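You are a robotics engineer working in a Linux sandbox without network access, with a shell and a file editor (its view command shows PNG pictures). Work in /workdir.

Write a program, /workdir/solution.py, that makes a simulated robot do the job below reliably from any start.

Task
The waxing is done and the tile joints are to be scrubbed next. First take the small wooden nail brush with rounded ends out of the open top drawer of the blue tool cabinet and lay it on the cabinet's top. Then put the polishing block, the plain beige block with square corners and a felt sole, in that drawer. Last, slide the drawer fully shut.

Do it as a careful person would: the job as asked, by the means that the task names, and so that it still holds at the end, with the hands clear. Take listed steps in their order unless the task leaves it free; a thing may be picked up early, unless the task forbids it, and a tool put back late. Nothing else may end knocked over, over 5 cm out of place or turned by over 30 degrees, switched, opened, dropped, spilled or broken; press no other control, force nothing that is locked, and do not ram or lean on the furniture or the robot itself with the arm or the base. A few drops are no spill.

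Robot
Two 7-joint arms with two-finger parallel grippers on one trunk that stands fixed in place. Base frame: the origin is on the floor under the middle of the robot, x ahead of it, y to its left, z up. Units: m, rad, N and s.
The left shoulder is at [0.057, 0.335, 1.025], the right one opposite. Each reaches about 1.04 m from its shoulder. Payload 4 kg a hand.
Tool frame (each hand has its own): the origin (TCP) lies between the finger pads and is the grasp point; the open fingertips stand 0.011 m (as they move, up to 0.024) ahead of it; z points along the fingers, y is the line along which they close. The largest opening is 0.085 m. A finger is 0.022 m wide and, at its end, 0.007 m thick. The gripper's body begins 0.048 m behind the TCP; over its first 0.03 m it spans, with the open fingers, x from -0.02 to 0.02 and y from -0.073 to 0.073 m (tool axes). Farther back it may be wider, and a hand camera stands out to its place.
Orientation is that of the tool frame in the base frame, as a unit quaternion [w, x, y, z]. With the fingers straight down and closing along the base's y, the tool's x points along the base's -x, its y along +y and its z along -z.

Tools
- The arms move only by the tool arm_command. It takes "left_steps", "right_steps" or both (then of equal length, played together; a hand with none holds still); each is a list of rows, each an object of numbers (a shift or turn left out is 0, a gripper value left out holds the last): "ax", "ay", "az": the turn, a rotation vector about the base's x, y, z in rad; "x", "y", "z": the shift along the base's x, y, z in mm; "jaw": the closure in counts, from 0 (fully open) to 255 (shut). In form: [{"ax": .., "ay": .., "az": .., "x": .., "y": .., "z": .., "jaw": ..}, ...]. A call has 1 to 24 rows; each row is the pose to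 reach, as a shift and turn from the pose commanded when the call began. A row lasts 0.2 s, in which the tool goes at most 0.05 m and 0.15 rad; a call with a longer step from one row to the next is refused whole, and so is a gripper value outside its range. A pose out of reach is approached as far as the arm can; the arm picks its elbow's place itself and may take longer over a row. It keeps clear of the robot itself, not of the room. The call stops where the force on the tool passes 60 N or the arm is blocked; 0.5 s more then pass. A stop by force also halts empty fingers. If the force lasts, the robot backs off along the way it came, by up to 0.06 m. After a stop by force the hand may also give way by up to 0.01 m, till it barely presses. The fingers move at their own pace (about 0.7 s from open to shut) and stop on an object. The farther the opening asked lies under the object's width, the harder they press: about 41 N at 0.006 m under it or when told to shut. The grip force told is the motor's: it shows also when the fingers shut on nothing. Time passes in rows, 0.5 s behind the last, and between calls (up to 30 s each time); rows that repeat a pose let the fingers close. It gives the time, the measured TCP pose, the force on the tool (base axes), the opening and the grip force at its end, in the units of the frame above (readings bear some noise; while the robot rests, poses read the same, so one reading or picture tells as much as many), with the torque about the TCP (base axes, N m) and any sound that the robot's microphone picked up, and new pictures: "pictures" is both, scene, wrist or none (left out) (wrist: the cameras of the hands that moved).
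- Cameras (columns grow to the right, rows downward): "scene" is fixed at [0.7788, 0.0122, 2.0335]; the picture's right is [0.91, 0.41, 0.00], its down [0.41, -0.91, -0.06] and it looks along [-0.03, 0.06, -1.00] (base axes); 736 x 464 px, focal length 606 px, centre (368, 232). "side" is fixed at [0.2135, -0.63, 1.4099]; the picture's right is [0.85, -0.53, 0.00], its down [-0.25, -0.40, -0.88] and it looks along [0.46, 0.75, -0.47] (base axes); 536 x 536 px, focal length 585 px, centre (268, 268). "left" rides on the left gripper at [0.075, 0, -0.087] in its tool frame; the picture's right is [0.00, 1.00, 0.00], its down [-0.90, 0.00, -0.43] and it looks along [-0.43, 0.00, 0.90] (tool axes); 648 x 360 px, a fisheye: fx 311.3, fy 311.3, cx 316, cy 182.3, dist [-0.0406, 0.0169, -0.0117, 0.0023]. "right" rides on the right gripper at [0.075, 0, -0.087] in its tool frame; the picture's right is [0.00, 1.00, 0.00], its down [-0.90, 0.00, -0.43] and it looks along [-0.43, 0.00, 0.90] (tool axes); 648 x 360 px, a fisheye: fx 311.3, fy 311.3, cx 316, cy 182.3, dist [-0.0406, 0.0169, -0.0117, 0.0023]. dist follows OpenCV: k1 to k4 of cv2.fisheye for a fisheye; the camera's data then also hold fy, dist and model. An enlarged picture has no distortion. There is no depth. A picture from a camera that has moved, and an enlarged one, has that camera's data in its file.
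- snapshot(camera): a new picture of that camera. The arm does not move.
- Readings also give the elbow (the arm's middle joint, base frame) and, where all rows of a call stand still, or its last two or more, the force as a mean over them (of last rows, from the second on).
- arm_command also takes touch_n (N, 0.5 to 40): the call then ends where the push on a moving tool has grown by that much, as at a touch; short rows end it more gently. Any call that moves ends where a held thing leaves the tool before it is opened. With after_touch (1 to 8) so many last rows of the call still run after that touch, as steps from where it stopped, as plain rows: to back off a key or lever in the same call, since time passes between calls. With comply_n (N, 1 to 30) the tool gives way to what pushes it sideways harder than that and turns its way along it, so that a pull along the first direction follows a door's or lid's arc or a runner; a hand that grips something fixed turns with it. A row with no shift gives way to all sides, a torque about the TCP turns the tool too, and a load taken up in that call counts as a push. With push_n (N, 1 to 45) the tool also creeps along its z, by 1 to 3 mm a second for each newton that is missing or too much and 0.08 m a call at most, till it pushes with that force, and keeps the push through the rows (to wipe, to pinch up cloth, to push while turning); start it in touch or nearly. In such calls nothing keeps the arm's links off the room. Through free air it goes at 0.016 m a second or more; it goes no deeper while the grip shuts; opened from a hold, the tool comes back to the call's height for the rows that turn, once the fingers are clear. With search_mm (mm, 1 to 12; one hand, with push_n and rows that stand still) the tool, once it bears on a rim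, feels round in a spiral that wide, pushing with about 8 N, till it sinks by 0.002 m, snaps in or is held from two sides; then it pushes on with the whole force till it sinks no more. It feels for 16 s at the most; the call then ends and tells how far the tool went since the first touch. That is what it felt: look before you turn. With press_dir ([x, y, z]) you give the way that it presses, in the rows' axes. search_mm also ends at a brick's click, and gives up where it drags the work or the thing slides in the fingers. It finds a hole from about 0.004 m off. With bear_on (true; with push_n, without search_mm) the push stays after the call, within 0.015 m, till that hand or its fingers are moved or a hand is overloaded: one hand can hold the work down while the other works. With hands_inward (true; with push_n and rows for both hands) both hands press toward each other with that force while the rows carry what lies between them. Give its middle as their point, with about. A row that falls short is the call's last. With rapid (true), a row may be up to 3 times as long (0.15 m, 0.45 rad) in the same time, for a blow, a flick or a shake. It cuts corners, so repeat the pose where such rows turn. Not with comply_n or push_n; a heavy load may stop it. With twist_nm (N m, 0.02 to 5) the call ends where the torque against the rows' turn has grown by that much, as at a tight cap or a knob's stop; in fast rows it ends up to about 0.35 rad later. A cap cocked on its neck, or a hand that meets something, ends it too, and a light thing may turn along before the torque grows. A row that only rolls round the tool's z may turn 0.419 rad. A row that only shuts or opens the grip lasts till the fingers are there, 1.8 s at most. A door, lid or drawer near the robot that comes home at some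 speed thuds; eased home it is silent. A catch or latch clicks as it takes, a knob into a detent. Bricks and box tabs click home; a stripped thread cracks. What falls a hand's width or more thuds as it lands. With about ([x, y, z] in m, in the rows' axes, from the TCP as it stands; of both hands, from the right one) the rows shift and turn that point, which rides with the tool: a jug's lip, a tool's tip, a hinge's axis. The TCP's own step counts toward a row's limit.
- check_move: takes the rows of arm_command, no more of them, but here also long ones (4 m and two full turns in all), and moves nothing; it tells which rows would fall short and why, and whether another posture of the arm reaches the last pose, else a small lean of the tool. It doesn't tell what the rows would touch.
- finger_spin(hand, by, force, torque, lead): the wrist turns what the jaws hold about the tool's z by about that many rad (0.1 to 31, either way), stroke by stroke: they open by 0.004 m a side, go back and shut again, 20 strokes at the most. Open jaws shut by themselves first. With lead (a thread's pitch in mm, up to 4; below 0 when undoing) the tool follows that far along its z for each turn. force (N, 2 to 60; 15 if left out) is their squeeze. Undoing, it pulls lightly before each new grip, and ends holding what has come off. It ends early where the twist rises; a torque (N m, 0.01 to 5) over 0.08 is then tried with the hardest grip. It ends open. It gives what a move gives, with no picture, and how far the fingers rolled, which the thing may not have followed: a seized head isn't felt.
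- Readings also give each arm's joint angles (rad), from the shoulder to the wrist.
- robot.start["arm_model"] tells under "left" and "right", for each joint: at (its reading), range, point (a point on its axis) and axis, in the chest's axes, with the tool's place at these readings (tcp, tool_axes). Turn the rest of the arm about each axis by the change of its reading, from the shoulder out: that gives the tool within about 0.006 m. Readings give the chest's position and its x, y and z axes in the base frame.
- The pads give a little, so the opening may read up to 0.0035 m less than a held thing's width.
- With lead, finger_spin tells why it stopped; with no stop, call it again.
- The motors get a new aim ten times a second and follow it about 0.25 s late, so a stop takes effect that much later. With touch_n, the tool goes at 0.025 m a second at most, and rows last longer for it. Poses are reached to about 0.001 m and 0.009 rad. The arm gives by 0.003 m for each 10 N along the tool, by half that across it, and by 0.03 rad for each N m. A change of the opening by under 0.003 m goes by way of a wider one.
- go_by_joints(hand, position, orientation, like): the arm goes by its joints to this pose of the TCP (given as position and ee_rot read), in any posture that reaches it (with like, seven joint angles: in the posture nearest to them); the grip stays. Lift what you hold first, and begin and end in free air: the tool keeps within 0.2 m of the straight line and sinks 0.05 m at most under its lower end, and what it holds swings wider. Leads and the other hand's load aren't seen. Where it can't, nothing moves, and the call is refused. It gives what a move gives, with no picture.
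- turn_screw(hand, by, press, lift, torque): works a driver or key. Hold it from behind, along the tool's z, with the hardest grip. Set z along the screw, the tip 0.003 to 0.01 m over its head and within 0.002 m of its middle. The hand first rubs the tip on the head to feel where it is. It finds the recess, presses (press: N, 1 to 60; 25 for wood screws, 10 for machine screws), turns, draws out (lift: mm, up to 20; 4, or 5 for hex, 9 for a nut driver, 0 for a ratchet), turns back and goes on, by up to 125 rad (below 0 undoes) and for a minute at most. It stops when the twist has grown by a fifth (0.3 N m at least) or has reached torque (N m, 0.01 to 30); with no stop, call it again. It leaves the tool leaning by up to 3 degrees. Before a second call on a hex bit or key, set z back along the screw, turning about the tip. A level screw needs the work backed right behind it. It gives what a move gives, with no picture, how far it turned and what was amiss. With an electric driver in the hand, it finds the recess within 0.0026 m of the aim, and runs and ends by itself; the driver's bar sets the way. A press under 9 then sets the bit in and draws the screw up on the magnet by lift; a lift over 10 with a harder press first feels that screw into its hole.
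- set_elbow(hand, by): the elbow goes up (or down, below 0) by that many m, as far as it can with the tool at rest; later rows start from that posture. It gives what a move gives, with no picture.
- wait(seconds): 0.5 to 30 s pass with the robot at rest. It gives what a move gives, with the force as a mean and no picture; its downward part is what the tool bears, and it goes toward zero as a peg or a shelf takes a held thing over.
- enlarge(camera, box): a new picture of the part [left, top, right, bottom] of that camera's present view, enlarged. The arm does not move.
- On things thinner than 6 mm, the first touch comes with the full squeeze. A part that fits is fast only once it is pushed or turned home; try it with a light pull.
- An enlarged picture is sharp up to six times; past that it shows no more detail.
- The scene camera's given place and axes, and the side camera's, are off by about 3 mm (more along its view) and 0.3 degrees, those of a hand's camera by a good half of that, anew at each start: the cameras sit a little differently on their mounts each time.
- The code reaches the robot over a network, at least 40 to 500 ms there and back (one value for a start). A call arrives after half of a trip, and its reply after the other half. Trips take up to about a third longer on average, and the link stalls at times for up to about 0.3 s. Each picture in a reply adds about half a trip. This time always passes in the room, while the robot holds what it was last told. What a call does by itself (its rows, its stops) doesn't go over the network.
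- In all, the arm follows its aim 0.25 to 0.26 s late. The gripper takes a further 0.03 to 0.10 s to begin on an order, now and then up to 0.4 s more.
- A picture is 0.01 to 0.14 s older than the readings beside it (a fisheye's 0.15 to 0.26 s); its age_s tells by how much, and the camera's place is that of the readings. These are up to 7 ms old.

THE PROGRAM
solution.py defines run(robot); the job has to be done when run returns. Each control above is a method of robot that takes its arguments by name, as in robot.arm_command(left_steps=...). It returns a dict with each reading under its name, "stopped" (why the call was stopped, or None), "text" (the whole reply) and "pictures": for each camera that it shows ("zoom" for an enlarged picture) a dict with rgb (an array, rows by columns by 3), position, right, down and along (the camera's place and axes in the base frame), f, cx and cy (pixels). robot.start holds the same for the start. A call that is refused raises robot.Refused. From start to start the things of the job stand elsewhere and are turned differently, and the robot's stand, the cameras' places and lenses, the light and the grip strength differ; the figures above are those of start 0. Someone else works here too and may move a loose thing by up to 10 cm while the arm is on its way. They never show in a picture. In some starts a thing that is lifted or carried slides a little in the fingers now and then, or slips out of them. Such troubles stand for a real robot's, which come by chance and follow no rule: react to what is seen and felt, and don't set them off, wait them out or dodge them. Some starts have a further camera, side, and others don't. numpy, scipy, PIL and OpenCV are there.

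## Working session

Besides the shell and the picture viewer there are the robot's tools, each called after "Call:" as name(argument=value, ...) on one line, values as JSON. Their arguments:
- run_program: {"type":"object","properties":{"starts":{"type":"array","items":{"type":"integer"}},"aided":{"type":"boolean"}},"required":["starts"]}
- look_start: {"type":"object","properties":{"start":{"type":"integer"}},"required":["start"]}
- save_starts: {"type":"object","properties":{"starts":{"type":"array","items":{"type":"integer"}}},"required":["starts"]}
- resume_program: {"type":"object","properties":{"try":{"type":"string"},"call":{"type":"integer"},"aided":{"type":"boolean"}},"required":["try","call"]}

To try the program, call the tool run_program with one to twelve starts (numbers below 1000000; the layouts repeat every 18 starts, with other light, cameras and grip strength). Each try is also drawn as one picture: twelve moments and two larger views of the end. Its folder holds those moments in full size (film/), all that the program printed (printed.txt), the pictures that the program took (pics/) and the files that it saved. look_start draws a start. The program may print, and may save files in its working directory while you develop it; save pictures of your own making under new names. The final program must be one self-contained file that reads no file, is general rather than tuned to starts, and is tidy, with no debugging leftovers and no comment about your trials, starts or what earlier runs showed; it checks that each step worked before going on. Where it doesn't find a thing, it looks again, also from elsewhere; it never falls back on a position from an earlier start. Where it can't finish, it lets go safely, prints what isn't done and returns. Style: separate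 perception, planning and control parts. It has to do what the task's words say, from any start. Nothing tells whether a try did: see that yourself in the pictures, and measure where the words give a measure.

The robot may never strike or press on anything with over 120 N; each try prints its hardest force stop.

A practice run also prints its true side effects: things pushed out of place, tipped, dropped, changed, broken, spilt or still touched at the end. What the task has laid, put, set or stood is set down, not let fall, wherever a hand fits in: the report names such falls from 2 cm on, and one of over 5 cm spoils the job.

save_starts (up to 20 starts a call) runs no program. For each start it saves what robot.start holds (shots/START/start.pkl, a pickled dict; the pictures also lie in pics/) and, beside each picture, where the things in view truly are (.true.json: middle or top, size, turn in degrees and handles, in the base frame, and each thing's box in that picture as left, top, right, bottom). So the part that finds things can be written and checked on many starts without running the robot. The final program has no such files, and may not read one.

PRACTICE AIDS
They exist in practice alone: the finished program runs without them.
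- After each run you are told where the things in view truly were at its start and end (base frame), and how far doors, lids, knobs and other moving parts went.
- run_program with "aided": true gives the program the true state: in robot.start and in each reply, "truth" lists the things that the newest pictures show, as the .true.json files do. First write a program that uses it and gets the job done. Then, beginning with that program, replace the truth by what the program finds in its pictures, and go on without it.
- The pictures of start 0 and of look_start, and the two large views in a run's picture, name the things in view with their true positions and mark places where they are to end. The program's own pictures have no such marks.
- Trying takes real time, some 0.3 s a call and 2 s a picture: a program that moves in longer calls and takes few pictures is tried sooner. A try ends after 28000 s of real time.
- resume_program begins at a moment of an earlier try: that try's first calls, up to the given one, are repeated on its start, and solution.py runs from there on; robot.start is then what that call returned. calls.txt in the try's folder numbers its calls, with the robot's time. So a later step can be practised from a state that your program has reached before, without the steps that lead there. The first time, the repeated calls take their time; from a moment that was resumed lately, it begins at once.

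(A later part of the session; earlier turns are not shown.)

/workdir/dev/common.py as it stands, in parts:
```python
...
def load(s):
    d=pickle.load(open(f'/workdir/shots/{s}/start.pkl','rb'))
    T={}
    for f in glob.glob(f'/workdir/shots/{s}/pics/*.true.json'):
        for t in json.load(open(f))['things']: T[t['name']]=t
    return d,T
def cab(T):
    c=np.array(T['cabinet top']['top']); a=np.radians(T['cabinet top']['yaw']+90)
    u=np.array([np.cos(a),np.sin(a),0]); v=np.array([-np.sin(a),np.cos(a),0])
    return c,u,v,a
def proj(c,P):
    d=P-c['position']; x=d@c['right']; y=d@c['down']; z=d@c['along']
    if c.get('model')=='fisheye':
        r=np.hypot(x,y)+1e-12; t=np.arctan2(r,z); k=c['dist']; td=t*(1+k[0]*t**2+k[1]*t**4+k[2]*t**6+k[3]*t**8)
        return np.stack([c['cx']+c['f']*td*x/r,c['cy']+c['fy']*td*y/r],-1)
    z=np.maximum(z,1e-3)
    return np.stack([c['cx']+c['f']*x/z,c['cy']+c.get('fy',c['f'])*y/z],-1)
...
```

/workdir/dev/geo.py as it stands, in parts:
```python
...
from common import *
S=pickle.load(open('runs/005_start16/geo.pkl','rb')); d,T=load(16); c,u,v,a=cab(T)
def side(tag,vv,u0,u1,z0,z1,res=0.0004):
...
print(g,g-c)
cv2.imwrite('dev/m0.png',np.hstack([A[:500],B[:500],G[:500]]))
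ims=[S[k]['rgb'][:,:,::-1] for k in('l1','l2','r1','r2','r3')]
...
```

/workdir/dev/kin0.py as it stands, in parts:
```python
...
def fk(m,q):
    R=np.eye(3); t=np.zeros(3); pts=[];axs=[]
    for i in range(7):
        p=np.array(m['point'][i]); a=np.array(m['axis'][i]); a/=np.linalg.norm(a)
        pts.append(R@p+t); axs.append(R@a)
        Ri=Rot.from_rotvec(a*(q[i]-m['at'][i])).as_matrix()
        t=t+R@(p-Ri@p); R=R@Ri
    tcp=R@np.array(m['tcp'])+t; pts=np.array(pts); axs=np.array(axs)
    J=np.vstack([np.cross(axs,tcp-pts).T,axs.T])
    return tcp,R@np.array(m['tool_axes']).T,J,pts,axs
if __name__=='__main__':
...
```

```bash
cd /workdir; mkdir -p dev/parts
cat > dev/build.sh <<'E'
cd /workdir; cat dev/parts/[0-9]*.py > dev/sol.py; [ "$1" = dev ] || cp dev/sol.py solution.py
E
cat > dev/parts/1_shapes.py <<'E'
"""Take the nail brush out of the tool cabinet's top drawer and lay it on the cabinet,
put the polishing block into that drawer, and slide the drawer shut.

The parts, in order: shapes, the robot's body, perception, planning, control, the job.
Units are m, rad and N; places are in the base frame unless they are called u and v.
"""
import itertools
from dataclasses import dataclass, replace

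import cv2
import numpy as np
from scipy.spatial.transform import Rotation

# ======================================================================================
# Shapes
# ======================================================================================

# The cabinet in its own frame: the origin is in the middle of its top, u points the way
# the drawer shuts, v to the left. The drawer's u values hold when it is shut.
MAT_Z, RIM_Z = 0.960, 0.972
MAT_U, MAT_V = 0.218, 0.328
BODY_U, BODY_V = 0.230, 0.340
LINTEL_Z = 0.935
FLOOR_Z, WALL_Z, PANEL_Z = 0.852, 0.917, 0.933
INSIDE_U, INSIDE_V = -0.211, 0.300
PANEL_U, PANEL_V = (-0.230, -0.214), 0.316
PULL_U, PULL_V, PULL_Z = -0.264, 0.290, (0.910, 0.931)
FULLY_OUT = 0.375


def unit(angle):
    """The level unit vector, or vectors, at an angle about z."""
    return np.stack([np.cos(angle), np.sin(angle), np.zeros_like(angle)], -1)


def wrap(angle, period=2 * np.pi):
    return (angle + period / 2) % period - period / 2


def turned(points, angle):
    """Points (..., 3) turned about z."""
    c, s = np.cos(angle), np.sin(angle)
    x, y, z = np.moveaxis(np.asarray(points, float), -1, 0)
    return np.stack(np.broadcast_arrays(c * x - s * y, s * x + c * y, z), -1)


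def lattice(*ranges):
    """All combinations of the given values, one in a row."""
    return np.stack(np.meshgrid(*ranges, indexing="ij"), -1).reshape(-1, len(ranges))


def outline_distance(x, y, half, radius):
    """Signed distance from a rectangle with rounded corners."""
    dx, dy = np.abs(x) - half[0] + radius, np.abs(y) - half[1] + radius
    return np.hypot(np.maximum(dx, 0), np.maximum(dy, 0)) + np.minimum(np.maximum(dx, dy), 0) - radius


@dataclass(frozen=True)
class Box:
    """An upright box with rounded upright edges; margin is extra room to be left round it."""
    name: str
    x: float
    y: float
    yaw: float
    half: tuple
    z: tuple
    radius: float = 0.0
    margin: float = 0.0

    def local(self, points):
        c, s = np.cos(self.yaw).item(), np.sin(self.yaw).item()
        dx, dy = points[..., 0] - float(self.x), points[..., 1] - float(self.y)
        return c * dx + s * dy, c * dy - s * dx, points[..., 2]

    def level_distance(self, points):
        return outline_distance(*self.local(points)[:2], self.half, self.radius)

    def distance(self, points):
        side = self.level_distance(points)
        up = np.maximum(self.z[0] - points[..., 2], points[..., 2] - self.z[1])
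        return np.hypot(np.maximum(side, 0), np.maximum(up, 0)) + np.minimum(np.maximum(side, up), 0)

    def hides(self, points, eye):
        """Whether the box stands between each point and the eye."""
        enter, leave = 0.0, 1.0
        spans = ((-self.half[0], self.half[0]), (-self.half[1], self.half[1]), self.z)
        for a, b, (low, high) in zip(self.local(points), self.local(eye), spans):
            step = np.where(np.abs(b - a) < 1e-9, 1e-9, b - a)
            first, second = (low - a) / step, (high - a) / step
            enter = np.maximum(enter, np.minimum(first, second))
            leave = np.minimum(leave, np.maximum(first, second))
        return enter < leave


@dataclass(frozen=True)
class Cabinet:
    """Where the cabinet stands and how far its top drawer is out."""
    x: float
    y: float
    yaw: float
    out: float

    def to_base(self, uvz):
        return turned(uvz, self.yaw) + [self.x, self.y, 0]

    def to_local(self, points):
        return turned(np.asarray(points, float) - [self.x, self.y, 0], -self.yaw)

    def box(self, name, u, v, z, margin=0.0):
        x, y, _ = self.to_base([np.mean(u), np.mean(v), 0])
        return Box(name, x, y, self.yaw, (float(np.ptp(u)) / 2, float(np.ptp(v)) / 2), z, 0.0, margin)

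    def body(self):
        across, along, rim = (-BODY_V, BODY_V), (-BODY_U, BODY_U), (LINTEL_Z, RIM_Z)
        return [self.box("mat", (-MAT_U, MAT_U), (-MAT_V, MAT_V), (LINTEL_Z, MAT_Z)),
                self.box("rim", (-BODY_U, -MAT_U), across, rim),
                self.box("rim", (MAT_U, BODY_U), across, rim),
                self.box("rim", along, (-BODY_V, -MAT_V), (0.0, RIM_Z)),
                self.box("rim", along, (MAT_V, BODY_V), (0.0, RIM_Z))]

    def drawer(self):
        front, sides = INSIDE_U - self.out, (INSIDE_U - self.out, -BODY_U + 0.1)
        return [self.box("floor", (front, MAT_U), (-PANEL_V, PANEL_V), (0.8, FLOOR_Z)),
                self.box("wall", sides, (-PANEL_V, -INSIDE_V), (0.8, WALL_Z)),
                self.box("wall", sides, (INSIDE_V, PANEL_V), (0.8, WALL_Z)),
                self.box("panel", (PANEL_U[0] - self.out, front), (-PANEL_V, PANEL_V), (0.8, PANEL_Z)),
                self.box("pull", (PULL_U - self.out, PANEL_U[0] - self.out), (-PULL_V, PULL_V), PULL_Z)]

    def neighbours(self):
        """The rack, the wall and the work table, which the cabinet stands between."""
        return [self.box("rack", (-0.235, 0.24), (-1.5, -0.435), (0.0, 2.0), 0.015),
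                self.box("room wall", (0.25, 1.0), (-2.0, 2.0), (0.0, 3.0), 0.015),
                self.box("table", (-1.9, -0.53), (0.33, 1.1), (0.0, 0.93), 0.01),
                self.box("table things", (-1.9, -0.62), (0.48, 1.1), (0.0, 1.12), 0.01)]


@dataclass(frozen=True)
class Rest:
    """One way in which a thing can lie: its size then, and the part of it that is wood."""
    name: str
    size: tuple
    wood_y: tuple
    wood_z: tuple
    radius: float


@dataclass(frozen=True)
class Kind:
    name: str
    rests: tuple


BRUSH = Kind("nail brush", (
    Rest("upright", (0.095, 0.036, 0.034), (-0.018, 0.018), (0.015, 0.034), 0.012),))
BLOCK = Kind("polishing block", (
    Rest("upright", (0.080, 0.050, 0.032), (-0.025, 0.025), (0.006, 0.032), 0.003),))


@dataclass(frozen=True)
class Thing:
    """The brush or the block where it lies; z is the height of what it lies on."""
    kind: Kind
    rest: Rest
    x: float
    y: float
    z: float
    yaw: float
    quality: float = 1.0

    @property
    def foot(self):
        return np.array([self.x, self.y, self.z])

    def box(self):
        length, width, height = self.rest.size
        return Box(self.kind.name, self.x, self.y, self.yaw, (length / 2, width / 2),
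                   (self.z, self.z + height), self.rest.radius)


E
cat > dev/parts/2_body.py <<'E'
# ======================================================================================
# The robot's body
# ======================================================================================

HANDS = ("left", "right")
OPEN = 0.085
WRIST_TO_TCP = 0.3095
ARM_REACH = 0.727
CAMERA_AT = np.array([0.075, 0.0, -0.087])
TRUNK = [Box("stand", 0.0, 0.0, 0.0, (0.15, 0.43), (0.0, 0.90)),
         Box("mast", -0.02, 0.0, 0.0, (0.04, 0.04), (0.0, 2.0), 0.04, 0.01)]


def tool_axes(poses):
    """Rotation matrices of poses (x, y, z, yaw, tilt, roll).

    Without tilt and roll the fingers point down and the hand camera is on the side that
    yaw points to. Tilt swings the fingers toward that side, roll leans them to its left.
    """
    poses = np.asarray(poses, float)
    angles = poses[..., [3, 5, 4]].reshape(-1, 3) * [1, 1, -1]
    axes = Rotation.from_euler("ZXY", angles).as_matrix() * [1, -1, -1]
    return axes.reshape(poses.shape[:-1] + (3, 3))


def pose_of(position, axes):
    yaw, roll, tilt = Rotation.from_matrix(axes * [1, -1, -1]).as_euler("ZXY")
    return np.array([*position, yaw, -tilt, roll])


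def fingertip(opening):
    """How far the fingertips stand ahead of the TCP."""
    return np.sqrt(0.057 ** 2 - (np.asarray(opening) / 2 - 0.0052) ** 2) - 0.0322


def hand_balls(opening):
    """Balls (x, y, z, radius) in the tool frame that fill the fingers, the hand and its fittings."""
    half, tip = opening / 2, float(fingertip(opening))
    swing = 0.8 * (1 - opening / OPEN) - 0.12
    knuckle = np.array([0.0306 + 0.0317 * np.cos(swing), -0.0836 + 0.0317 * np.sin(swing)])
    outer, inner = np.array([half + 0.0257, tip - 0.051]), np.array([half + 0.009, tip - 0.043])
    balls = []
    for side, face in itertools.product((-1, 1), repeat=2):
        balls += [(0.0075 * face, side * (half + 0.0035), tip - 0.0035, 0.0037),
                  (0.006 * face, side * (half + 0.005), tip - 0.013, 0.005),
                  (0.005 * face, side * (half + 0.0068), tip - 0.026, 0.0068),
                  (0.0125 * face, side * inner[0], inner[1], 0.0075)]
        for y, z in np.linspace(outer, knuckle, 4):
            balls.append((0.0105 * face, side * y, z, 0.009))
    for side in (-1, 1):
        balls += [(0, side * 0.018, -0.068, 0.021), (0, side * 0.035, -0.082, 0.018)]
        balls += [(-0.047, side * 0.009, z, 0.014) for z in (-0.089, -0.109)]
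    balls += [(0, 0, z, 0.041) for z in (-0.112, -0.14, -0.17)]
    balls += [(0.08, 0, -0.09, 0.025), (0.05, 0, -0.11, 0.012)]
    balls += [(x, y, -0.152, 0.018) for x in (0.052, 0.078) for y in (-0.032, 0, 0.032)]
    return np.array(balls)


def placed(balls, position, axes):
    """The centres of balls that ride on the tool, for tool frames (..., 3) and (..., 3, 3)."""
    return position[..., None, :] + balls[..., :3] @ np.swapaxes(axes, -1, -2)


class Arm:
    """The kinematics of one arm, for many postures at once."""

    # Balls along the links: from joint, to joint, how many, radius.
    LINKS = ((1, 3, 8, 0.056), (3, 5, 8, 0.050), (5, 6, 4, 0.045))

    def __init__(self, model, chest, chest_axes):
        to_base = np.array(chest_axes, float)
        self.at = np.array(model["at"])
        self.limits = np.array(model["range"])
        self.points = np.array(model["point"]) @ to_base + chest
        self.axes = np.array(model["axis"]) @ to_base
        self.axes /= np.linalg.norm(self.axes, axis=1, keepdims=True)
        self.tcp = np.array(model["tcp"]) @ to_base + chest
        self.tool = (np.array(model["tool_axes"]) @ to_base).T
        self.cross = np.cross(np.eye(3), self.axes[:, None, :])
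        self.shoulder = self.points[1]
        self.radii = np.concatenate([[radius] * count for _, _, count, radius in self.LINKS])

    def forward(self, joints):
        """TCP, tool axes, and each joint's point and axis, for postures (n, 7)."""
        turn, shift = np.tile(np.eye(3), (len(joints), 1, 1)), np.zeros((len(joints), 3))
        points, axes = [], []
        for k, angle in enumerate((joints - self.at).T):
            points.append(turn @ self.points[k] + shift)
            axes.append(turn @ self.axes[k])
            sin, cos = np.sin(angle)[:, None, None], np.cos(angle)[:, None, None]
            turn = turn @ (np.eye(3) + sin * self.cross[k] + (1 - cos) * (self.cross[k] @ self.cross[k]))
            shift = points[-1] - turn @ self.points[k]
        return turn @ self.tcp + shift, turn @ self.tool, np.stack(points, 1), np.stack(axes, 1)

    def link_balls(self, points):
        """The centres of the balls along the links, from the joints' points."""
        parts = [np.linspace(points[..., a, :], points[..., b, :], count, axis=-2) for a, b, count, _ in self.LINKS]
        return np.concatenate(parts, -2)

    def balls(self, joints, opening):
        """Balls (x, y, z, radius) that fill the whole arm in one posture."""
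        tcp, axes, points, _ = self.forward(np.array([joints], float))
        hand = hand_balls(opening)
        centres = np.vstack([self.link_balls(points)[0], placed(hand, tcp[0], axes[0])])
        return np.column_stack([centres, np.concatenate([self.radii, hand[:, 3]])])

    def follow(self, joints, position, axes, steps):
        """Bring the tool to its aim by the least joint motion, as the arm does. Gives joints and miss."""
        for step in range(steps + 1):
            tcp, now, points, hinges = self.forward(joints)
            turn = Rotation.from_matrix(axes @ np.swapaxes(now, 1, 2)).as_rotvec()
            error = np.hstack([position - tcp, 0.3 * turn])
            if step == steps:
                return joints, np.linalg.norm(error, axis=1)
            jacobian = np.concatenate([np.cross(hinges, tcp[:, None] - points), 0.3 * hinges], 2)
            normal = np.swapaxes(jacobian, 1, 2) @ jacobian + 2e-5 * np.eye(6)
            change = (jacobian @ np.linalg.solve(normal, error[..., None]))[..., 0]
            joints = joints + change / np.maximum(1, np.abs(change).max(1, keepdims=True) / 0.5)

    def solve(self, position, axes, swivel):
        """Postures that reach tool frames with the elbow swung out of the upright by swivel."""
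        upper, fore = np.linalg.norm(self.points[[3, 5]] - self.points[[1, 3]], axis=1)
        span = position - WRIST_TO_TCP * axes[:, :, 2] - self.shoulder
        length = np.linalg.norm(span, axis=1, keepdims=True)
        ahead = span / length
        along = np.minimum((upper ** 2 - fore ** 2 + length ** 2) / (2 * length), upper - 1e-3)
        left = np.cross([0, 0, 1], ahead)
        left /= np.linalg.norm(left, axis=1, keepdims=True) + 1e-9
        outward = np.cos(swivel)[:, None] * np.cross(ahead, left) + np.sin(swivel)[:, None] * left
        elbow = along * ahead + np.sqrt(upper ** 2 - along ** 2) * outward
        joints = np.zeros((len(position), 7))
        signs = np.sign(self.forward(joints[:1])[3][0, :, 2])
        frame = Rotation.identity(len(position))
        for k, link in enumerate((elbow, span - elbow, axes[:, :, 2])):
            x, y, z = frame.inv().apply(link).T
            heading, bend = np.arctan2(y, x), np.arctan2(np.hypot(x, y), z)
            if k != 1:
                back = (np.abs(heading) > 2.3) & (bend < 0.9)
                heading, bend = np.where(back, wrap(heading + np.pi), heading), np.where(back, -bend, bend)
            joints[:, 2 * k], joints[:, 2 * k + 1] = signs[2 * k] * heading, bend
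            frame = frame * Rotation.from_euler("ZY", np.column_stack([heading, bend]))
        x, y, _ = frame.inv().apply(-axes[:, :, 0]).T
        joints[:, 6] = signs[6] * np.arctan2(y, x)
        return self.follow(joints, position, axes, 4)

    def slack(self, joints):
        """How far postures are from the nearest joint limit or from the stretched arm."""
        room = np.minimum(joints - self.limits[:, 0], self.limits[:, 1] - joints)
        return np.minimum(room.min(-1), joints[..., 3] - 0.2)

    def stretch(self, poses):
        """The distance from the shoulder to where the wrist has to be."""
        wrist = poses[..., :3] - WRIST_TO_TCP * tool_axes(poses)[..., 2]
        return np.linalg.norm(wrist - self.shoulder, axis=-1)


E
cat > dev/parts/3_perception.py <<'E'
# ======================================================================================
# Perception
# ======================================================================================

CELL = 0.003
GRID_U, GRID_V = np.arange(-0.60, 0.24, CELL), np.arange(-0.345, 0.347, CELL)


def ramp(values, low, high):
    return np.clip((values - low) / (high - low), 0, 1)


class View:
    """A picture with its camera, the pixels that the robot covers, and colour cues from 0 to 1."""

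    def __init__(self, picture, robot_balls=()):
        self.eye = np.array(picture["position"], float)
        self.axes = np.array([picture["right"], picture["down"], picture["along"]], float)
        self.focal = np.array([picture["f"], picture.get("fy", picture["f"])], float)
        self.centre = np.array([picture["cx"], picture["cy"]], float) - 0.5
        self.fisheye = picture.get("model") == "fisheye"
        self.dist = np.array(picture.get("dist", ()), float).ravel()
        self.rgb = cv2.GaussianBlur(np.asarray(picture["rgb"], np.float32), (0, 0), 0.7)
        self.clear = self._uncovered(np.reshape(robot_balls, (-1, 4)))
        self.cues = {}
        self.balance()

    def project(self, points):
        """Pixels of points; what lies behind the camera lands far outside the picture."""
        local = (points - self.eye) @ self.axes.T
        depth = np.maximum(local[..., 2:], 1e-4)
        flat = local[..., :2] / depth
        if self.fisheye:
            radius = np.linalg.norm(flat, axis=-1, keepdims=True) + 1e-12
            angle = np.arctan(radius)
            flat = flat / radius * angle * np.polyval([*self.dist[::-1], 1], angle ** 2)
        elif self.dist.any():
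            k1, k2, _, _, k3 = np.pad(self.dist, (0, 5))[:5]
            flat = flat * np.polyval([k3, k2, k1, 1], np.minimum((flat ** 2).sum(-1, keepdims=True), 1.5))
        return np.where(local[..., 2:] > 1e-4, np.clip(flat * self.focal + self.centre, -1e4, 1e4), -1e4)

    def _uncovered(self, balls):
        clear = np.ones(self.rgb.shape[:2], np.uint8)
        if self.fisheye:
            rows, columns = np.indices(clear.shape)
            clear[np.hypot(columns - self.centre[0], rows - self.centre[1]) > 0.99 * self.focal[0]] = 0
        ring = unit(np.linspace(0, 2 * np.pi, 16, endpoint=False))[:, :2]
        for *middle, radius in balls:
            sight = middle - self.eye
            distance = np.linalg.norm(sight)
            if distance < 1.5 * radius or sight @ self.axes[2] < max(radius, 0.35 * distance):
                continue
            across = np.linalg.svd(sight[None])[2][1:]
            outline = self.project(middle + (1.15 * radius + 0.002 + 0.012 * distance) * ring @ across)
            cv2.fillConvexPoly(clear, cv2.convexHull(outline.astype(np.int32)), 0)
        return clear.astype(np.float32)

    @staticmethod
    def sample(image, pixels):
        pixels = pixels.astype(np.float32)
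        return cv2.remap(image, pixels[..., 0], pixels[..., 1], cv2.INTER_LINEAR)

    def sees(self, points, blinds=()):
        """Which of the points (n, m, 3) are in view, past the robot and the given boxes."""
        seen = self.sample(self.clear, self.project(points)) > 0.99
        for box in blinds:
            seen &= ~box.hides(points, self.eye)
        return seen

    def balance(self, cabinet=None):
        """Work out the cues, measured against the dark mats if the cabinet is known."""
        grey = np.full(3, 0.5 * np.median(self.rgb))
        if cabinet is not None:
            across = np.linspace(-0.28, 0.28, 40)
            spots = np.vstack([lattice(np.linspace(-0.2, 0.2, 30), across, [MAT_Z]),
                               lattice(np.linspace(INSIDE_U - cabinet.out + 0.03, -0.2, 10), across, [FLOOR_Z])])
            spots = cabinet.to_base(spots)[None]
            colours = self.sample(self.rgb, self.project(spots))[self.sees(spots)]
            if len(colours) > 20:
                ranked = colours[np.argsort(colours.sum(1))]
                grey = ranked[len(ranked) // 5:3 * len(ranked) // 5].mean(0)
        red, green, blue = np.moveaxis((self.rgb / np.maximum(grey, 5) + 0.2).astype(np.float32), -1, 0)
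        light, reddish, yellowish = np.log(green / 1.2), np.log(red / green), np.log(green / blue)
        warm = reddish + yellowish
        lit = ramp(light, 0.25, 0.6)
        self.cues = {
            "blue": ramp(-warm, 0.15, 0.45),
            "blue edge": np.clip((blue - red) / 1.2, -0.2, 1),
            "dark": ramp(-light, -0.75, -0.45) * ramp(-np.abs(warm), -0.35, -0.2),
            "wood": lit * ramp(warm, 0.12, 0.24) * ramp(-reddish, -0.5, -0.38),
            "wood edge": np.clip((red - blue) / 1.2 + 0.25 * (green - 1.2), -0.2, 1.6) / 1.2,
            "yellow": ramp(light, 0.6, 0.9) * ramp(yellowish - reddish, 0.18, 0.3),
            "red": ramp(reddish - yellowish, 0.3, 0.5) * ramp(reddish, 0.3, 0.5),
            "orange": ramp(reddish, 0.35, 0.5) * ramp(yellowish, 0.35, 0.55),
            "white": ramp(light, 0.7, 1.0) * ramp(-np.abs(warm), -0.25, -0.15),
            "light": light}

    def shift(self, believed, actual):
        """Move the camera so that a cabinet that it sees at one place lies at the other."""
        self.eye = actual.to_base(believed.to_local(self.eye))
        self.axes = turned(self.axes, actual.yaw - believed.yaw)


# ---- fitting outlines to edges ---------------------------------------------------------

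def find_edges(view, cue, pixels, normals, reach):
    """For each pixel, how far along its normal the cue falls off, and by how much."""
    steps = np.arange(-np.ceil(reach.max()) - 3, np.ceil(reach.max()) + 3.1, 0.5)
    line = pixels[:, None] + steps[:, None] * normals[:, None]
    profile, clear = view.sample(view.cues[cue], line), view.sample(view.clear, line) > 0.99
    drop = (profile[:, :-6] - profile[:, 6:]) * (clear[:, :-6] & clear[:, 6:])
    steps = steps[3:-3]
    nearness = np.exp(-0.7 * (steps / reach[:, None]) ** 2) * (np.abs(steps) <= reach[:, None])
    best = np.argmax(drop * nearness, 1)
    strength = drop[np.arange(len(best)), best]
    peak = np.maximum(drop - 0.5 * strength[:, None], 0) * (np.abs(steps - steps[best, None]) <= 2.5)
    return (peak * steps).sum(1) / (peak.sum(1) + 1e-9), strength


def fit_outline(outline, values, spread, views, cue, reaches, blinds=()):
    """Adjust a model's values till its outline lies on the cue's edges in all views.

    outline(values, view) gives points (n, 2, 3) in the model's frame, each on an edge and
    a little farther along it with the cue on the right, and a function that places them
    for any values. spread is how far each value is trusted. Gives the values, the share of
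    the visible outline that lies on an edge, and the share of the outline that is visible.
    """
    first, values, spread = np.array(values, float), np.array(values, float), np.array(spread, float)
    matched = visible = 0.0
    for reach in reaches:
        rows, misses, weights, hits, shares = [], [], [], [], [0.0]
        for view in views:
            pairs, place = outline(values, view)
            seen = view.sees(place(values, pairs), blinds).all(1)
            shares.append(seen.mean())
            if seen.sum() < 4:
                continue
            pairs = pairs[seen]
            points = place(values, pairs)
            pixels = view.project(points)
            along = pixels[:, 1] - pixels[:, 0]
            normals = along[:, ::-1] * [1, -1] / (np.linalg.norm(along, axis=1, keepdims=True) + 1e-9)
            grain = np.linalg.norm(points[:, 0] - view.eye, axis=1) / view.focal[0]
            offsets, strength = find_edges(view, cue, pixels[:, 0], normals, np.maximum(reach / grain, 1.5))
            moved = [view.project(place(values + step, pairs[:, 0])) - pixels[:, 0] for step in np.diag(0.01 * spread)]
            rows.append(100 * np.einsum("kni,ni->nk", moved, normals) * grain[:, None])
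            misses.append(offsets * grain)
            weights.append(ramp(strength, 0.08, 0.35))
            hits.append((strength > 0.12) & (np.abs(offsets * grain) < 0.0015 + 0.7 * grain))
        if not rows:
            return values, 0.0, 0.0
        rows, misses, weights = np.vstack(rows), np.concatenate(misses), np.concatenate(weights)
        matched, visible, step = np.concatenate(hits).mean(), max(shares), np.zeros(len(values))
        for _ in range(4):
            trust = weights / (1 + ((misses - rows @ step) / (0.35 * reach)) ** 2) / 0.004 ** 2
            step = np.linalg.solve((rows.T * trust) @ rows + np.eye(len(values)),
                                   (rows.T * trust) @ misses + (first - values) / spread)
        values = values + step * spread
    return values, matched, visible


def edge_pairs(start, end, spacing):
    """Points along a straight edge, each with a second one a little farther along it."""
    start, end = np.array(start, float), np.array(end, float)
    count = max(1, round(np.linalg.norm(end - start) / spacing))
    shares = (np.arange(count)[:, None] + [0.5, 0.6]) / count
    return start + shares[..., None] * (end - start)


def by_place(values, points):
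    return turned(points, values[2]) + [values[0], values[1], values[3]]


# ---- the cabinet -----------------------------------------------------------------------

def guess_cabinets(views):
    """Rough places of the cabinet: dark rectangles of its size with a blue rim."""
    cell = 0.008
    xs, ys = np.arange(-0.6, 1.7, cell), np.arange(-1.5, 1.5, cell)
    ground = lattice(xs, ys, [MAT_Z + 0.006]).reshape(len(xs), len(ys), 3)
    u, v = np.meshgrid(*[np.arange(-54, 55) * cell] * 2, indexing="ij")
    guesses = []
    for view in views:
        pixels, seen = view.project(ground), view.sees(ground)
        blue = cv2.dilate(view.sample(view.cues["blue"], pixels) * seen, np.ones((2, 2)))
        dark = (2 * view.sample(view.cues["dark"], pixels) - 1) * seen
        found = []
        for yaw in np.radians(np.arange(0, 180, 2.5)):
            gap = outline_distance(u * np.cos(yaw) + v * np.sin(yaw), v * np.cos(yaw) - u * np.sin(yaw),
                                   (BODY_U - 0.006, BODY_V - 0.006), 0.0)
            rim, band, inside = (mask.astype(np.float32) / mask.sum() for mask in (
                np.abs(gap) < 0.007, np.abs(gap + 0.03) < 0.012, gap < -0.02))
            score = cv2.filter2D(blue, -1, rim - band) + 0.4 * cv2.filter2D(dark, -1, inside)
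            i, j = np.unravel_index(score.argmax(), score.shape)
            found.append((score[i, j], xs[i], ys[j], yaw))
        _, x, y, yaw = max(found)
        guesses += [Cabinet(x, y, wrap(yaw + flip), 0.0) for flip in (0, np.pi)]
    return guesses


def fit_cabinet(cabinet, views, reaches=(0.02, 0.012, 0.006, 0.004, 0.003)):
    """The cabinet set on the edge between its rim and its mat, how well it fits and how much is seen."""
    def outline(values, view):
        eye = Cabinet(*values[:3], 0.0).to_local(view.eye)
        corners = np.array([(-MAT_U, -MAT_V), (MAT_U, -MAT_V), (MAT_U, MAT_V), (-MAT_U, MAT_V)])
        pairs = []
        for start, end in zip(corners, np.roll(corners, -1, 0)):
            middle = (start + end) / 2
            z = MAT_Z if eye[:2] @ middle < middle @ middle else RIM_Z
            pairs.append(edge_pairs([*start, z], [*end, z], 0.008)[2:-2])
        return np.vstack(pairs), by_place

    values, matched, visible = fit_outline(outline, [cabinet.x, cabinet.y, cabinet.yaw, 0.0],
                                           [0.02, 0.02, 0.05, 0.0003], views, "blue edge", reaches)
    return Cabinet(*values[:3], cabinet.out), matched, visible


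def measure_drawer(cabinet, views):
    """How far the drawer is out, by the edge between its blue panel and its bright pull, and how plain that is."""
    outs = np.arange(-0.01, FULLY_OUT + 0.01, 0.001)
    scores, counts = np.zeros(len(outs)), np.zeros(len(outs))

    def strip(view, cue, u):
        points = lattice(u - outs, np.linspace(-0.27, 0.27, 40), [PANEL_Z - 0.001]).reshape(len(outs), -1, 3)
        points = cabinet.to_base(points)
        return view.sample(view.cues[cue], view.project(points)), view.sees(points, cabinet.body())

    for view in views:
        for depth in (0.002, 0.005, 0.010):
            panel, seen = strip(view, "blue", PANEL_U[0] + depth)
            pull, also = strip(view, "white", PANEL_U[0] - 2 * depth)
            scores += (panel * pull * (seen & also)).sum(1)
            counts += (seen & also).sum(1)
    scores /= np.maximum(counts, 40)
    return max(0.0, outs[scores.argmax()]), scores.max()


def locate_cabinet(views):
    """The cabinet with its open drawer, or None."""
    best, best_score = None, 0.25
    for guess in guess_cabinets(views):
        cabinet, matched, visible = fit_cabinet(guess, views)
        out, plain = measure_drawer(cabinet, views)
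        score = matched * min(1, visible / 0.4) * min(1, plain / 0.3)
        if score > best_score:
            best, best_score = replace(cabinet, out=out), score
    return best


# ---- things on the top and in the drawer -----------------------------------------------

def plan_view(cabinet, views, cue, z, blinds=()):
    """A cue on the cabinet's grid at one height: 1 where it shows, -1 where not, 0 where unseen."""
    points = cabinet.to_base(lattice(GRID_U, GRID_V, [z]).reshape(len(GRID_U), -1, 3))
    total, count = np.zeros(points.shape[:2], np.float32), np.zeros(points.shape[:2], np.float32)
    for view in views:
        seen = view.sees(points, blinds)
        total += (2 * view.sample(view.cues[cue], view.project(points)) - 1) * seen
        count += seen
    return total / np.maximum(count, 1)


def region(cabinet, z, inset):
    """The grid cells over the mat, or over the drawer's floor, according to the height."""
    u, v = GRID_U[:, None], GRID_V[None]
    if z > LINTEL_Z:
        return (np.abs(u) < MAT_U - inset) & (np.abs(v) < MAT_V - inset)
    return (u > INSIDE_U - cabinet.out + inset) & (u < -0.1) & (np.abs(v) < INSIDE_V - inset)


def match_footprint(cabinet, plan, allowed, half, radius, count=1, fringe=0.5):
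    """The best places (score, x, y, yaw) for a footprint that is filled by a cue and has none round it."""
    cells = int((np.hypot(*half) + 0.012) / CELL) + 1
    u, v = np.meshgrid(*[np.arange(-cells, cells + 1) * CELL] * 2, indexing="ij")
    yaws = np.arange(0, np.pi, 0.004 / half[0]) if radius < half[0] else np.zeros(1)
    best, best_yaw = np.full(plan.shape, -9.0, np.float32), np.zeros(plan.shape)
    for yaw in yaws:
        gap = outline_distance(u * np.cos(yaw) + v * np.sin(yaw), v * np.cos(yaw) - u * np.sin(yaw), half, radius)
        inside, ring = gap < 0, (gap > 0.001) & (gap < 0.011)
        kernel = (inside / inside.sum() - fringe * ring / ring.sum()) / (1 + fringe)
        score = cv2.filter2D(plan, -1, kernel.astype(np.float32), borderType=cv2.BORDER_CONSTANT)
        best_yaw[score > best] = yaw
        best = np.maximum(best, score)
    best[~allowed] = -9
    found = []
    for _ in range(count):
        i, j = np.unravel_index(best.argmax(), best.shape)
        x, y, _ = cabinet.to_base([GRID_U[i], GRID_V[j], 0])
        found.append((best[i, j], x, y, cabinet.yaw + best_yaw[i, j]))
        best[np.hypot(GRID_U[:, None] - GRID_U[i], GRID_V[None] - GRID_V[j]) < 0.03] = -9
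    return found


def wood_corners(rest):
    """Points whose hull is the wooden part of a thing, in the thing's frame."""
    bevel = 0.3 * rest.radius
    half = np.array([rest.size[0], np.ptp(rest.wood_y)]) / 2
    low, high = rest.wood_z
    corners = []
    for z, inset in ((low, bevel), (low + bevel, 0), (high - bevel, 0), (high, bevel)):
        for angle in np.radians([0, 30, 60, 90]):
            x, y = half - rest.radius + (rest.radius - inset) * unit(angle)[:2]
            corners += [(a * x, b * y + np.mean(rest.wood_y), z) for a in (-1, 1) for b in (-1, 1)]
    return np.array(corners)


def silhouette(corners, place):
    """The outline function, for fit_outline, of the hull of some corners."""
    def outline(values, view):
        pixels = view.project(place(values, corners)).astype(np.float32)
        hull = corners[cv2.convexHull(pixels, returnPoints=False).ravel()]
        hull = np.vstack([hull, hull[:1]])
        run = np.concatenate([[0], np.cumsum(np.linalg.norm(np.diff(hull, axis=0), axis=1))])
        at = (np.arange(90)[:, None] + [0.3, 0.6]) / 90 * run[-1]
        return np.stack([np.interp(at, run, hull[:, k]) for k in range(3)], -1), place
    return outline


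def fit_thing(thing, views, blinds, reaches=(0.012, 0.009, 0.006, 0.004, 0.003, 0.002)):
    """The thing set on its outline in the views; its quality tells how well it fits."""
    values, matched, visible = fit_outline(silhouette(wood_corners(thing.rest), by_place),
                                           [thing.x, thing.y, thing.yaw, thing.z], [0.02, 0.02, 0.4, 0.0003],
                                           views, "wood edge", reaches, blinds)
    return replace(thing, x=values[0], y=values[1], yaw=values[2], quality=matched * min(1, visible / 0.55))


def search_thing(kind, cabinet, views, heights=(FLOOR_Z, MAT_Z)):
    """The best fit for a brush or a block in the drawer or on the top, or None."""
    best = None
    for z in heights:
        blinds = cabinet.body() + cabinet.drawer()[1:] if z < LINTEL_Z else []
        for rest in kind.rests:
            plan = plan_view(cabinet, views, "wood", z + rest.wood_z[1], blinds)
            half = (rest.size[0] / 2, np.ptp(rest.wood_y) / 2)
            for score, x, y, yaw in match_footprint(cabinet, plan, region(cabinet, z, 0.008), half, rest.radius, 3):
                if score > 0.2:
                    thing = fit_thing(Thing(kind, rest, x, y, z, yaw), views, blinds)
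                    if best is None or thing.quality > best.quality:
                        best = thing
    return best


E
sh dev/build.sh dev
cat > dev/t_perc.py <<'E'
import sys,time; sys.path.insert(0,'/workdir/dev')
from common import *
import sol as S
np.set_printoptions(precision=1,suppress=True,linewidth=200)
def arms(d): return {h:S.Arm(d['arm_model'][h],d['chest position'],d['chest axes']) for h in S.HANDS}
def balls(d):
    A=arms(d); return np.vstack([A[h].balls(d[h+'_joint angles'],d[h+'_opening']) for h in S.HANDS])
def allstarts(): return sorted(int(p.split('/')[-1]) for p in glob.glob('/workdir/shots/*'))
if __name__=='__main__':
  for s in [int(a) for a in sys.argv[1:]] or allstarts():
    d,T=load(s); c,u,v,a=cab(T); t=time.time()
    V=S.View(d['pictures']['scene'],balls(d)); C=S.locate_cabinet([V])
    if C is None: print(s,'NO CABINET'); continue
    V.balance(C); C,m,vis=S.fit_cabinet(C,[V]); o,pl=S.measure_drawer(C,[V])
    line=f'{s:4d} cab {1000*(C.x-c[0]):5.1f} {1000*(C.y-c[1]):5.1f} {np.degrees(S.wrap(C.yaw-a)):5.2f} m{m:.2f} v{vis:.2f} out {o:.3f} {pl:.2f}'
    true=S.Cabinet(c[0],c[1],a,.25); V.shift(C,true)
    for k,n in((S.BRUSH,'nail brush'),(S.BLOCK,'felt polishing block')):
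        th=S.search_thing(k,true,[V]); g=T[n]
        line+=f' | {1000*(th.x-g["centre"][0]):6.1f} {1000*(th.y-g["centre"][1]):6.1f} {np.degrees(S.wrap(th.yaw-np.radians(g["yaw"]),np.pi)):5.1f} q{th.quality:.2f}' if th else ' | none'
    print(line,f'{time.time()-t:.1f}s')
E
python3 dev/t_perc.py $(seq 0 35)
```

```text
   0 cab   0.5   8.8 -0.15 m0.51 v0.98 out 0.253 0.58 |   -5.6   -6.0  -0.0 q1.00 |   -3.5   -6.3   1.0 q1.00 1.1s
   1 cab  -5.9  -8.3 -0.30 m0.51 v1.00 out 0.248 0.37 |    1.1    6.6   0.7 q1.00 |    3.5    5.0   0.5 q0.96 1.1s
   2 cab  -6.2   6.2 -0.00 m0.50 v1.00 out 0.244 0.52 |    1.2   -4.5   2.3 q1.00 |    3.7   -5.5  -1.8 q0.98 1.1s
   3 cab  -5.8   6.6  0.00 m0.77 v0.65 out 0.243 0.65 |    3.7   -5.4   1.6 q1.00 |    3.5   -6.4   1.2 q1.00 1.1s
   4 cab -10.9   5.3  0.10 m0.72 v0.70 out 0.243 0.77 |    2.0   -4.0   1.3 q1.00 |    4.1   -5.5   0.4 q1.00 1.1s
5 NO CABINET
   6 cab  10.2  11.1 -0.31 m0.53 v0.91 out 0.251 0.74 |   -4.5   -4.5   1.5 q1.00 |   -4.7   -5.0   0.3 q0.99 1.1s
   7 cab  -3.0   0.9  0.13 m0.58 v0.87 out 0.245 0.67 |    2.5   -5.7  -0.1 q1.00 |    3.4   -4.9   0.8 q1.00 1.1s
8 NO CABINET
   9 cab  -2.0   4.0 -0.42 m0.44 v1.00 out 0.248 0.49 |   -3.6   -4.6   0.5 q1.00 |   -5.0   -4.1   0.6 q0.97 1.1s
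  10 cab   1.1   0.8 -0.23 m0.50 v1.00 out 0.249 0.54 |   -6.9    0.4   0.2 q0.97 |   -5.4   -0.3   0.5 q0.87 1.1s
  11 cab   2.3   7.9  0.25 m0.56 v0.89 out 0.244 0.36 |    3.2   -4.8  -0.2 q1.00 |    3.6   -4.8  -2.9 q0.87 1.1s
12 NO CABINET
  13 cab  -2.7   3.8  0.26 m0.50 v1.00 out 0.242 0.70 |    3.0   -3.1  -0.6 q0.67 |    2.7   -9.8  -2.5 q0.76 1.1s
  14 cab  -5.4  -5.7 -0.11 m0.50 v1.00 out 0.243 0.75 |    1.5   -4.1  -0.2 q1.00 |    2.1   -2.5   0.6 q1.00 1.1s
  15 cab   6.6  -5.4 -0.29 m0.55 v1.00 out 0.243 0.94 |   -0.3    3.6  -0.2 q1.00 |   -0.2    4.1  -0.3 q1.00 1.1s
  16 cab   6.0   9.7  0.09 m0.53 v0.94 out 0.253 0.32 |   -5.9   -6.8  -0.2 q0.97 |   -3.5   -6.9  -0.4 q1.00 1.1s
  17 cab   2.5  -0.7  0.42 m0.49 v0.95 out 0.248 0.24 |   -1.5    0.9  -0.5 q1.00 |   -5.5    1.2   2.3 q0.92 1.1s
18 NO CABINET
  19 cab   8.9  -1.5  0.29 m0.50 v1.00 out 0.249 0.54 |   -5.0   -3.3   1.3 q1.00 |   -3.8   -8.6   1.7 q0.80 1.1s
  20 cab  -3.8   5.2  0.14 m0.60 v0.83 out 0.243 0.74 |    2.5   -4.2   0.7 q1.00 |    3.6   -6.2  -1.5 q1.00 1.1s
  21 cab  -6.3   2.1  0.03 m0.92 v1.00 out 0.243 0.59 |    2.0   -0.7   0.5 q1.00 |    1.5    0.8   0.0 q0.96 1.1s
  22 cab   4.0   3.2 -0.02 m0.50 v1.00 out 0.253 0.17 |   -7.2   -4.7   0.1 q1.00 |   -5.0   -5.3  -0.5 q0.73 1.1s
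  23 cab  -7.0   1.0  0.02 m0.60 v0.84 out 0.243 0.63 |    1.5   -2.9   0.4 q1.00 |    3.9   -3.8   0.9 q1.00 1.1s
  24 cab   4.5   2.1 -0.06 m0.98 v1.00 out 0.244 0.61 |    0.0   -2.6   0.9 q1.00 |   -1.8   -5.4   1.3 q0.72 1.1s
  25 cab -11.0  -0.3 -0.17 m0.58 v0.89 out 0.245 0.60 |    3.1   -3.4   0.2 q1.00 |    1.1   -0.4  -0.3 q0.71 1.1s
  26 cab  -5.0   0.3  0.04 m0.38 v0.99 out 0.244 0.45 |    2.0    4.0  -0.1 q1.00 |    3.5    3.7   0.0 q1.00 1.1s
  27 cab   2.2  10.9 -0.11 m0.52 v1.00 out 0.245 0.87 |    2.3   -5.8   0.7 q1.00 |    2.3   -5.7  -0.0 q1.00 1.1s
  28 cab   8.6   1.2  0.08 m0.73 v1.00 out 0.246 0.43 |   -4.1   -0.5  -2.7 q0.99 |   -1.6    0.5   0.6 q0.83 1.1s
  29 cab  -4.6   3.8  0.02 m0.71 v0.71 out 0.241 0.71 |    4.3   -2.5  -1.0 q1.00 |    2.8   -2.4  -0.2 q1.00 1.1s
  30 cab  -3.6  -1.2 -0.05 m0.68 v0.73 out 0.246 0.40 |    2.1   -5.1  -0.1 q1.00 |    4.6   -8.1   0.7 q1.00 1.1s
31 NO CABINET
  32 cab   8.9   8.1  0.12 m0.59 v1.00 out 0.246 0.63 |   -2.8   -3.2  -0.2 q1.00 |   -2.0   -4.9   2.7 q0.88 1.1s
  33 cab -11.1  -1.5  0.13 m0.62 v0.81 out 0.243 0.55 |    3.7   -0.1   0.7 q0.92 |    4.6   -0.2  -2.1 q1.00 1.1s
  34 cab  -0.0   6.3  0.21 m0.65 v0.75 out 0.241 0.94 |    4.9   -2.9   0.9 q1.00 |    3.6   -3.9  -0.2 q1.00 1.1s
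  35 cab   3.3   4.9  0.28 m0.48 v0.91 out 0.246 0.52 |   -5.4   -1.9  -0.2 q1.00 |   -6.2   -5.3   2.5 q1.00 1.1s
```

```bash
cd /workdir; cat > dev/t_dims.py <<'E'
from t_perc import *
from dataclasses import replace
res=[]
def rimfit(C,views):
    def outline(values,view):
        eye=S.Cabinet(*values[:3],0).to_local(view.eye)
        corners=np.array([(-1,-1),(1,-1),(1,1),(-1,1)])*[.22,.33]; pairs=[]
        for a,b in zip(corners,np.roll(corners,-1,0)):
            m=(a+b)/2; z=S.MAT_Z if eye[:2]@m<m@m else S.RIM_Z
            pairs.append(S.edge_pairs([*a,z],[*b,z],0.008)[2:-2])
        return np.vstack(pairs),lambda v,p:S.by_place(v,p*[v[4]/.22,v[5]/.33,1])
    return S.fit_outline(outline,[C.x,C.y,C.yaw,0,.22,.33],[.02,.02,.05,.0003,.01,.01],views,'blue edge',(0.02,0.012,0.006,0.004,0.003))
for s in allstarts():
    d,T=load(s); c,u,v,a=cab(T); C=S.Cabinet(c[0],c[1],a,.25)
    V=S.View(d['pictures']['scene'],balls(d)); V.balance(C)
    r,m,vis=rimfit(C,[V])
    if vis>0.9: res.append([*(r[4:]*1000),m*100])
print(np.mean(res,0),np.std(res,0))
G=pickle.load(open('runs/005_start16/geo.pkl','rb')); d,T=load(16); c,u,v,a=cab(T); C=S.Cabinet(c[0],c[1],a,.25)
VV={k:S.View(G[k]) for k in G}
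for V in VV.values(): V.balance(C)
for ks in (['l2'],['r2'],['r3'],['r2','r3'],['l2','r2','r3']):
    r,m,vis=rimfit(C,[VV[k] for k in ks]); print(ks,(r-[C.x,C.y,0,0,0,0])*1000,m,vis)
def dims(kind,n,ks,z):
    g=T[n]; rest=kind.rests[0]; cs=S.wood_corners(rest); lo,hi=rest.wood_z
    def place(v,p): 
        p=p*[v[4],v[5],1]; p[...,2]=hi-(hi-p[...,2])*v[6]; return S.by_place(v,p)
    r,m,vis=S.fit_outline(S.silhouette(cs,place),[*g['centre'][:2],np.radians(g['yaw']),z,1,1,1],[.02,.02,.4,.0003,.2,.2,.5],[VV[k] for k in ks],'wood edge',(0.008,.006,.004,.003,.002,.002),C.body() if z<.9 else [])
    print(n,ks,(r[:2]-g['centre'][:2])*1000,round(np.degrees(r[2])-g['yaw'],1),r[4:]*[rest.size[0],rest.size[1],hi-lo]*1000,m,vis)
for ks in (['r1'],['r1z'],['r2'],['l1'],['l1','r1','r2','l2']): dims(S.BRUSH,'nail brush',ks,.852)
for ks in (['r3'],['r3z'],['top'],['r3z','top']): dims(S.BLOCK,'felt polishing block',ks,.96)
cv2.imwrite('dev/m0.png',np.hstack([cv2.resize(G['top']['rgb'][:,:,::-1],(648,648)),G['r3z']['rgb'][:,:,::-1]]))
E
PYTHONPATH=dev python3 dev/t_dims.py
```

```text
Traceback (most recent call last):
  File "/workdir/dev/t_dims.py", line 1, in <module>
    from t_perc import *
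  File "/workdir/dev/t_perc.py", line 2, in <module>
    from common import *
  File "/workdir/dev/common.py", line 1, in <module>
    import pickle, json, glob, numpy as np, cv2
ModuleNotFoundError: No module named 'cv2'
```

```bash
cd /workdir; echo $PYTHONPATH; python3 dev/t_dims.py
```

```text
[221.  331.8  96.6] [0.8 1.1 4.7]
['l2'] [ -1.3   1.7   0.8   0.  220.3 330.4] 1.0 0.26744186046511625
['r2'] [ -4.1  -2.5   1.6  -0.  221.  330.6] 1.0 0.29069767441860467
['r3'] [ -2.3  -2.9   0.4  -0.  219.4 328.2] 0.8849557522123894 0.437984496124031
['r2', 'r3'] [ -4.1  -3.2   2.2  -0.  221.  328.3] 0.9308510638297872 0.43410852713178294
['l2', 'r2', 'r3'] [ -2.6   0.   -6.   -0.1 220.7 330.7] 0.8446215139442231 0.41472868217054265
nail brush ['r1'] [-2.  -1.7] -0.3 [94.5 35.5 19. ] 1.0 1.0
nail brush ['r1z'] [-2.2 -1.8] -0.3 [94.3 35.3 19. ] 1.0 1.0
nail brush ['r2'] [-1.1 -2.3] -0.3 [95.9 36.6 18.9] 1.0 1.0
nail brush ['l1'] [ 0.1 -2.3] 0.1 [94.1 30.2  9.8] 1.0 1.0
nail brush ['l1', 'r1', 'r2', 'l2'] [-1.2 -1.9] -0.2 [94.8 35.   5.8] 0.9638888888888889 1.0
felt polishing block ['r3'] [-2.7 -2. ] -0.2 [77.4 48.1 24.1] 1.0 1.0
felt polishing block ['r3z'] [-3.  -2.8] -0.4 [77.3 48.2 25.1] 1.0 1.0
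felt polishing block ['top'] [ -0.3 -12.4] -0.4 [83.8 48.4 25.2] 0.8555555555555555 1.0
felt polishing block ['r3z', 'top'] [-3.2 -2.9] -0.6 [77.1 48.6 23.8] 0.8166666666666667 1.0
```

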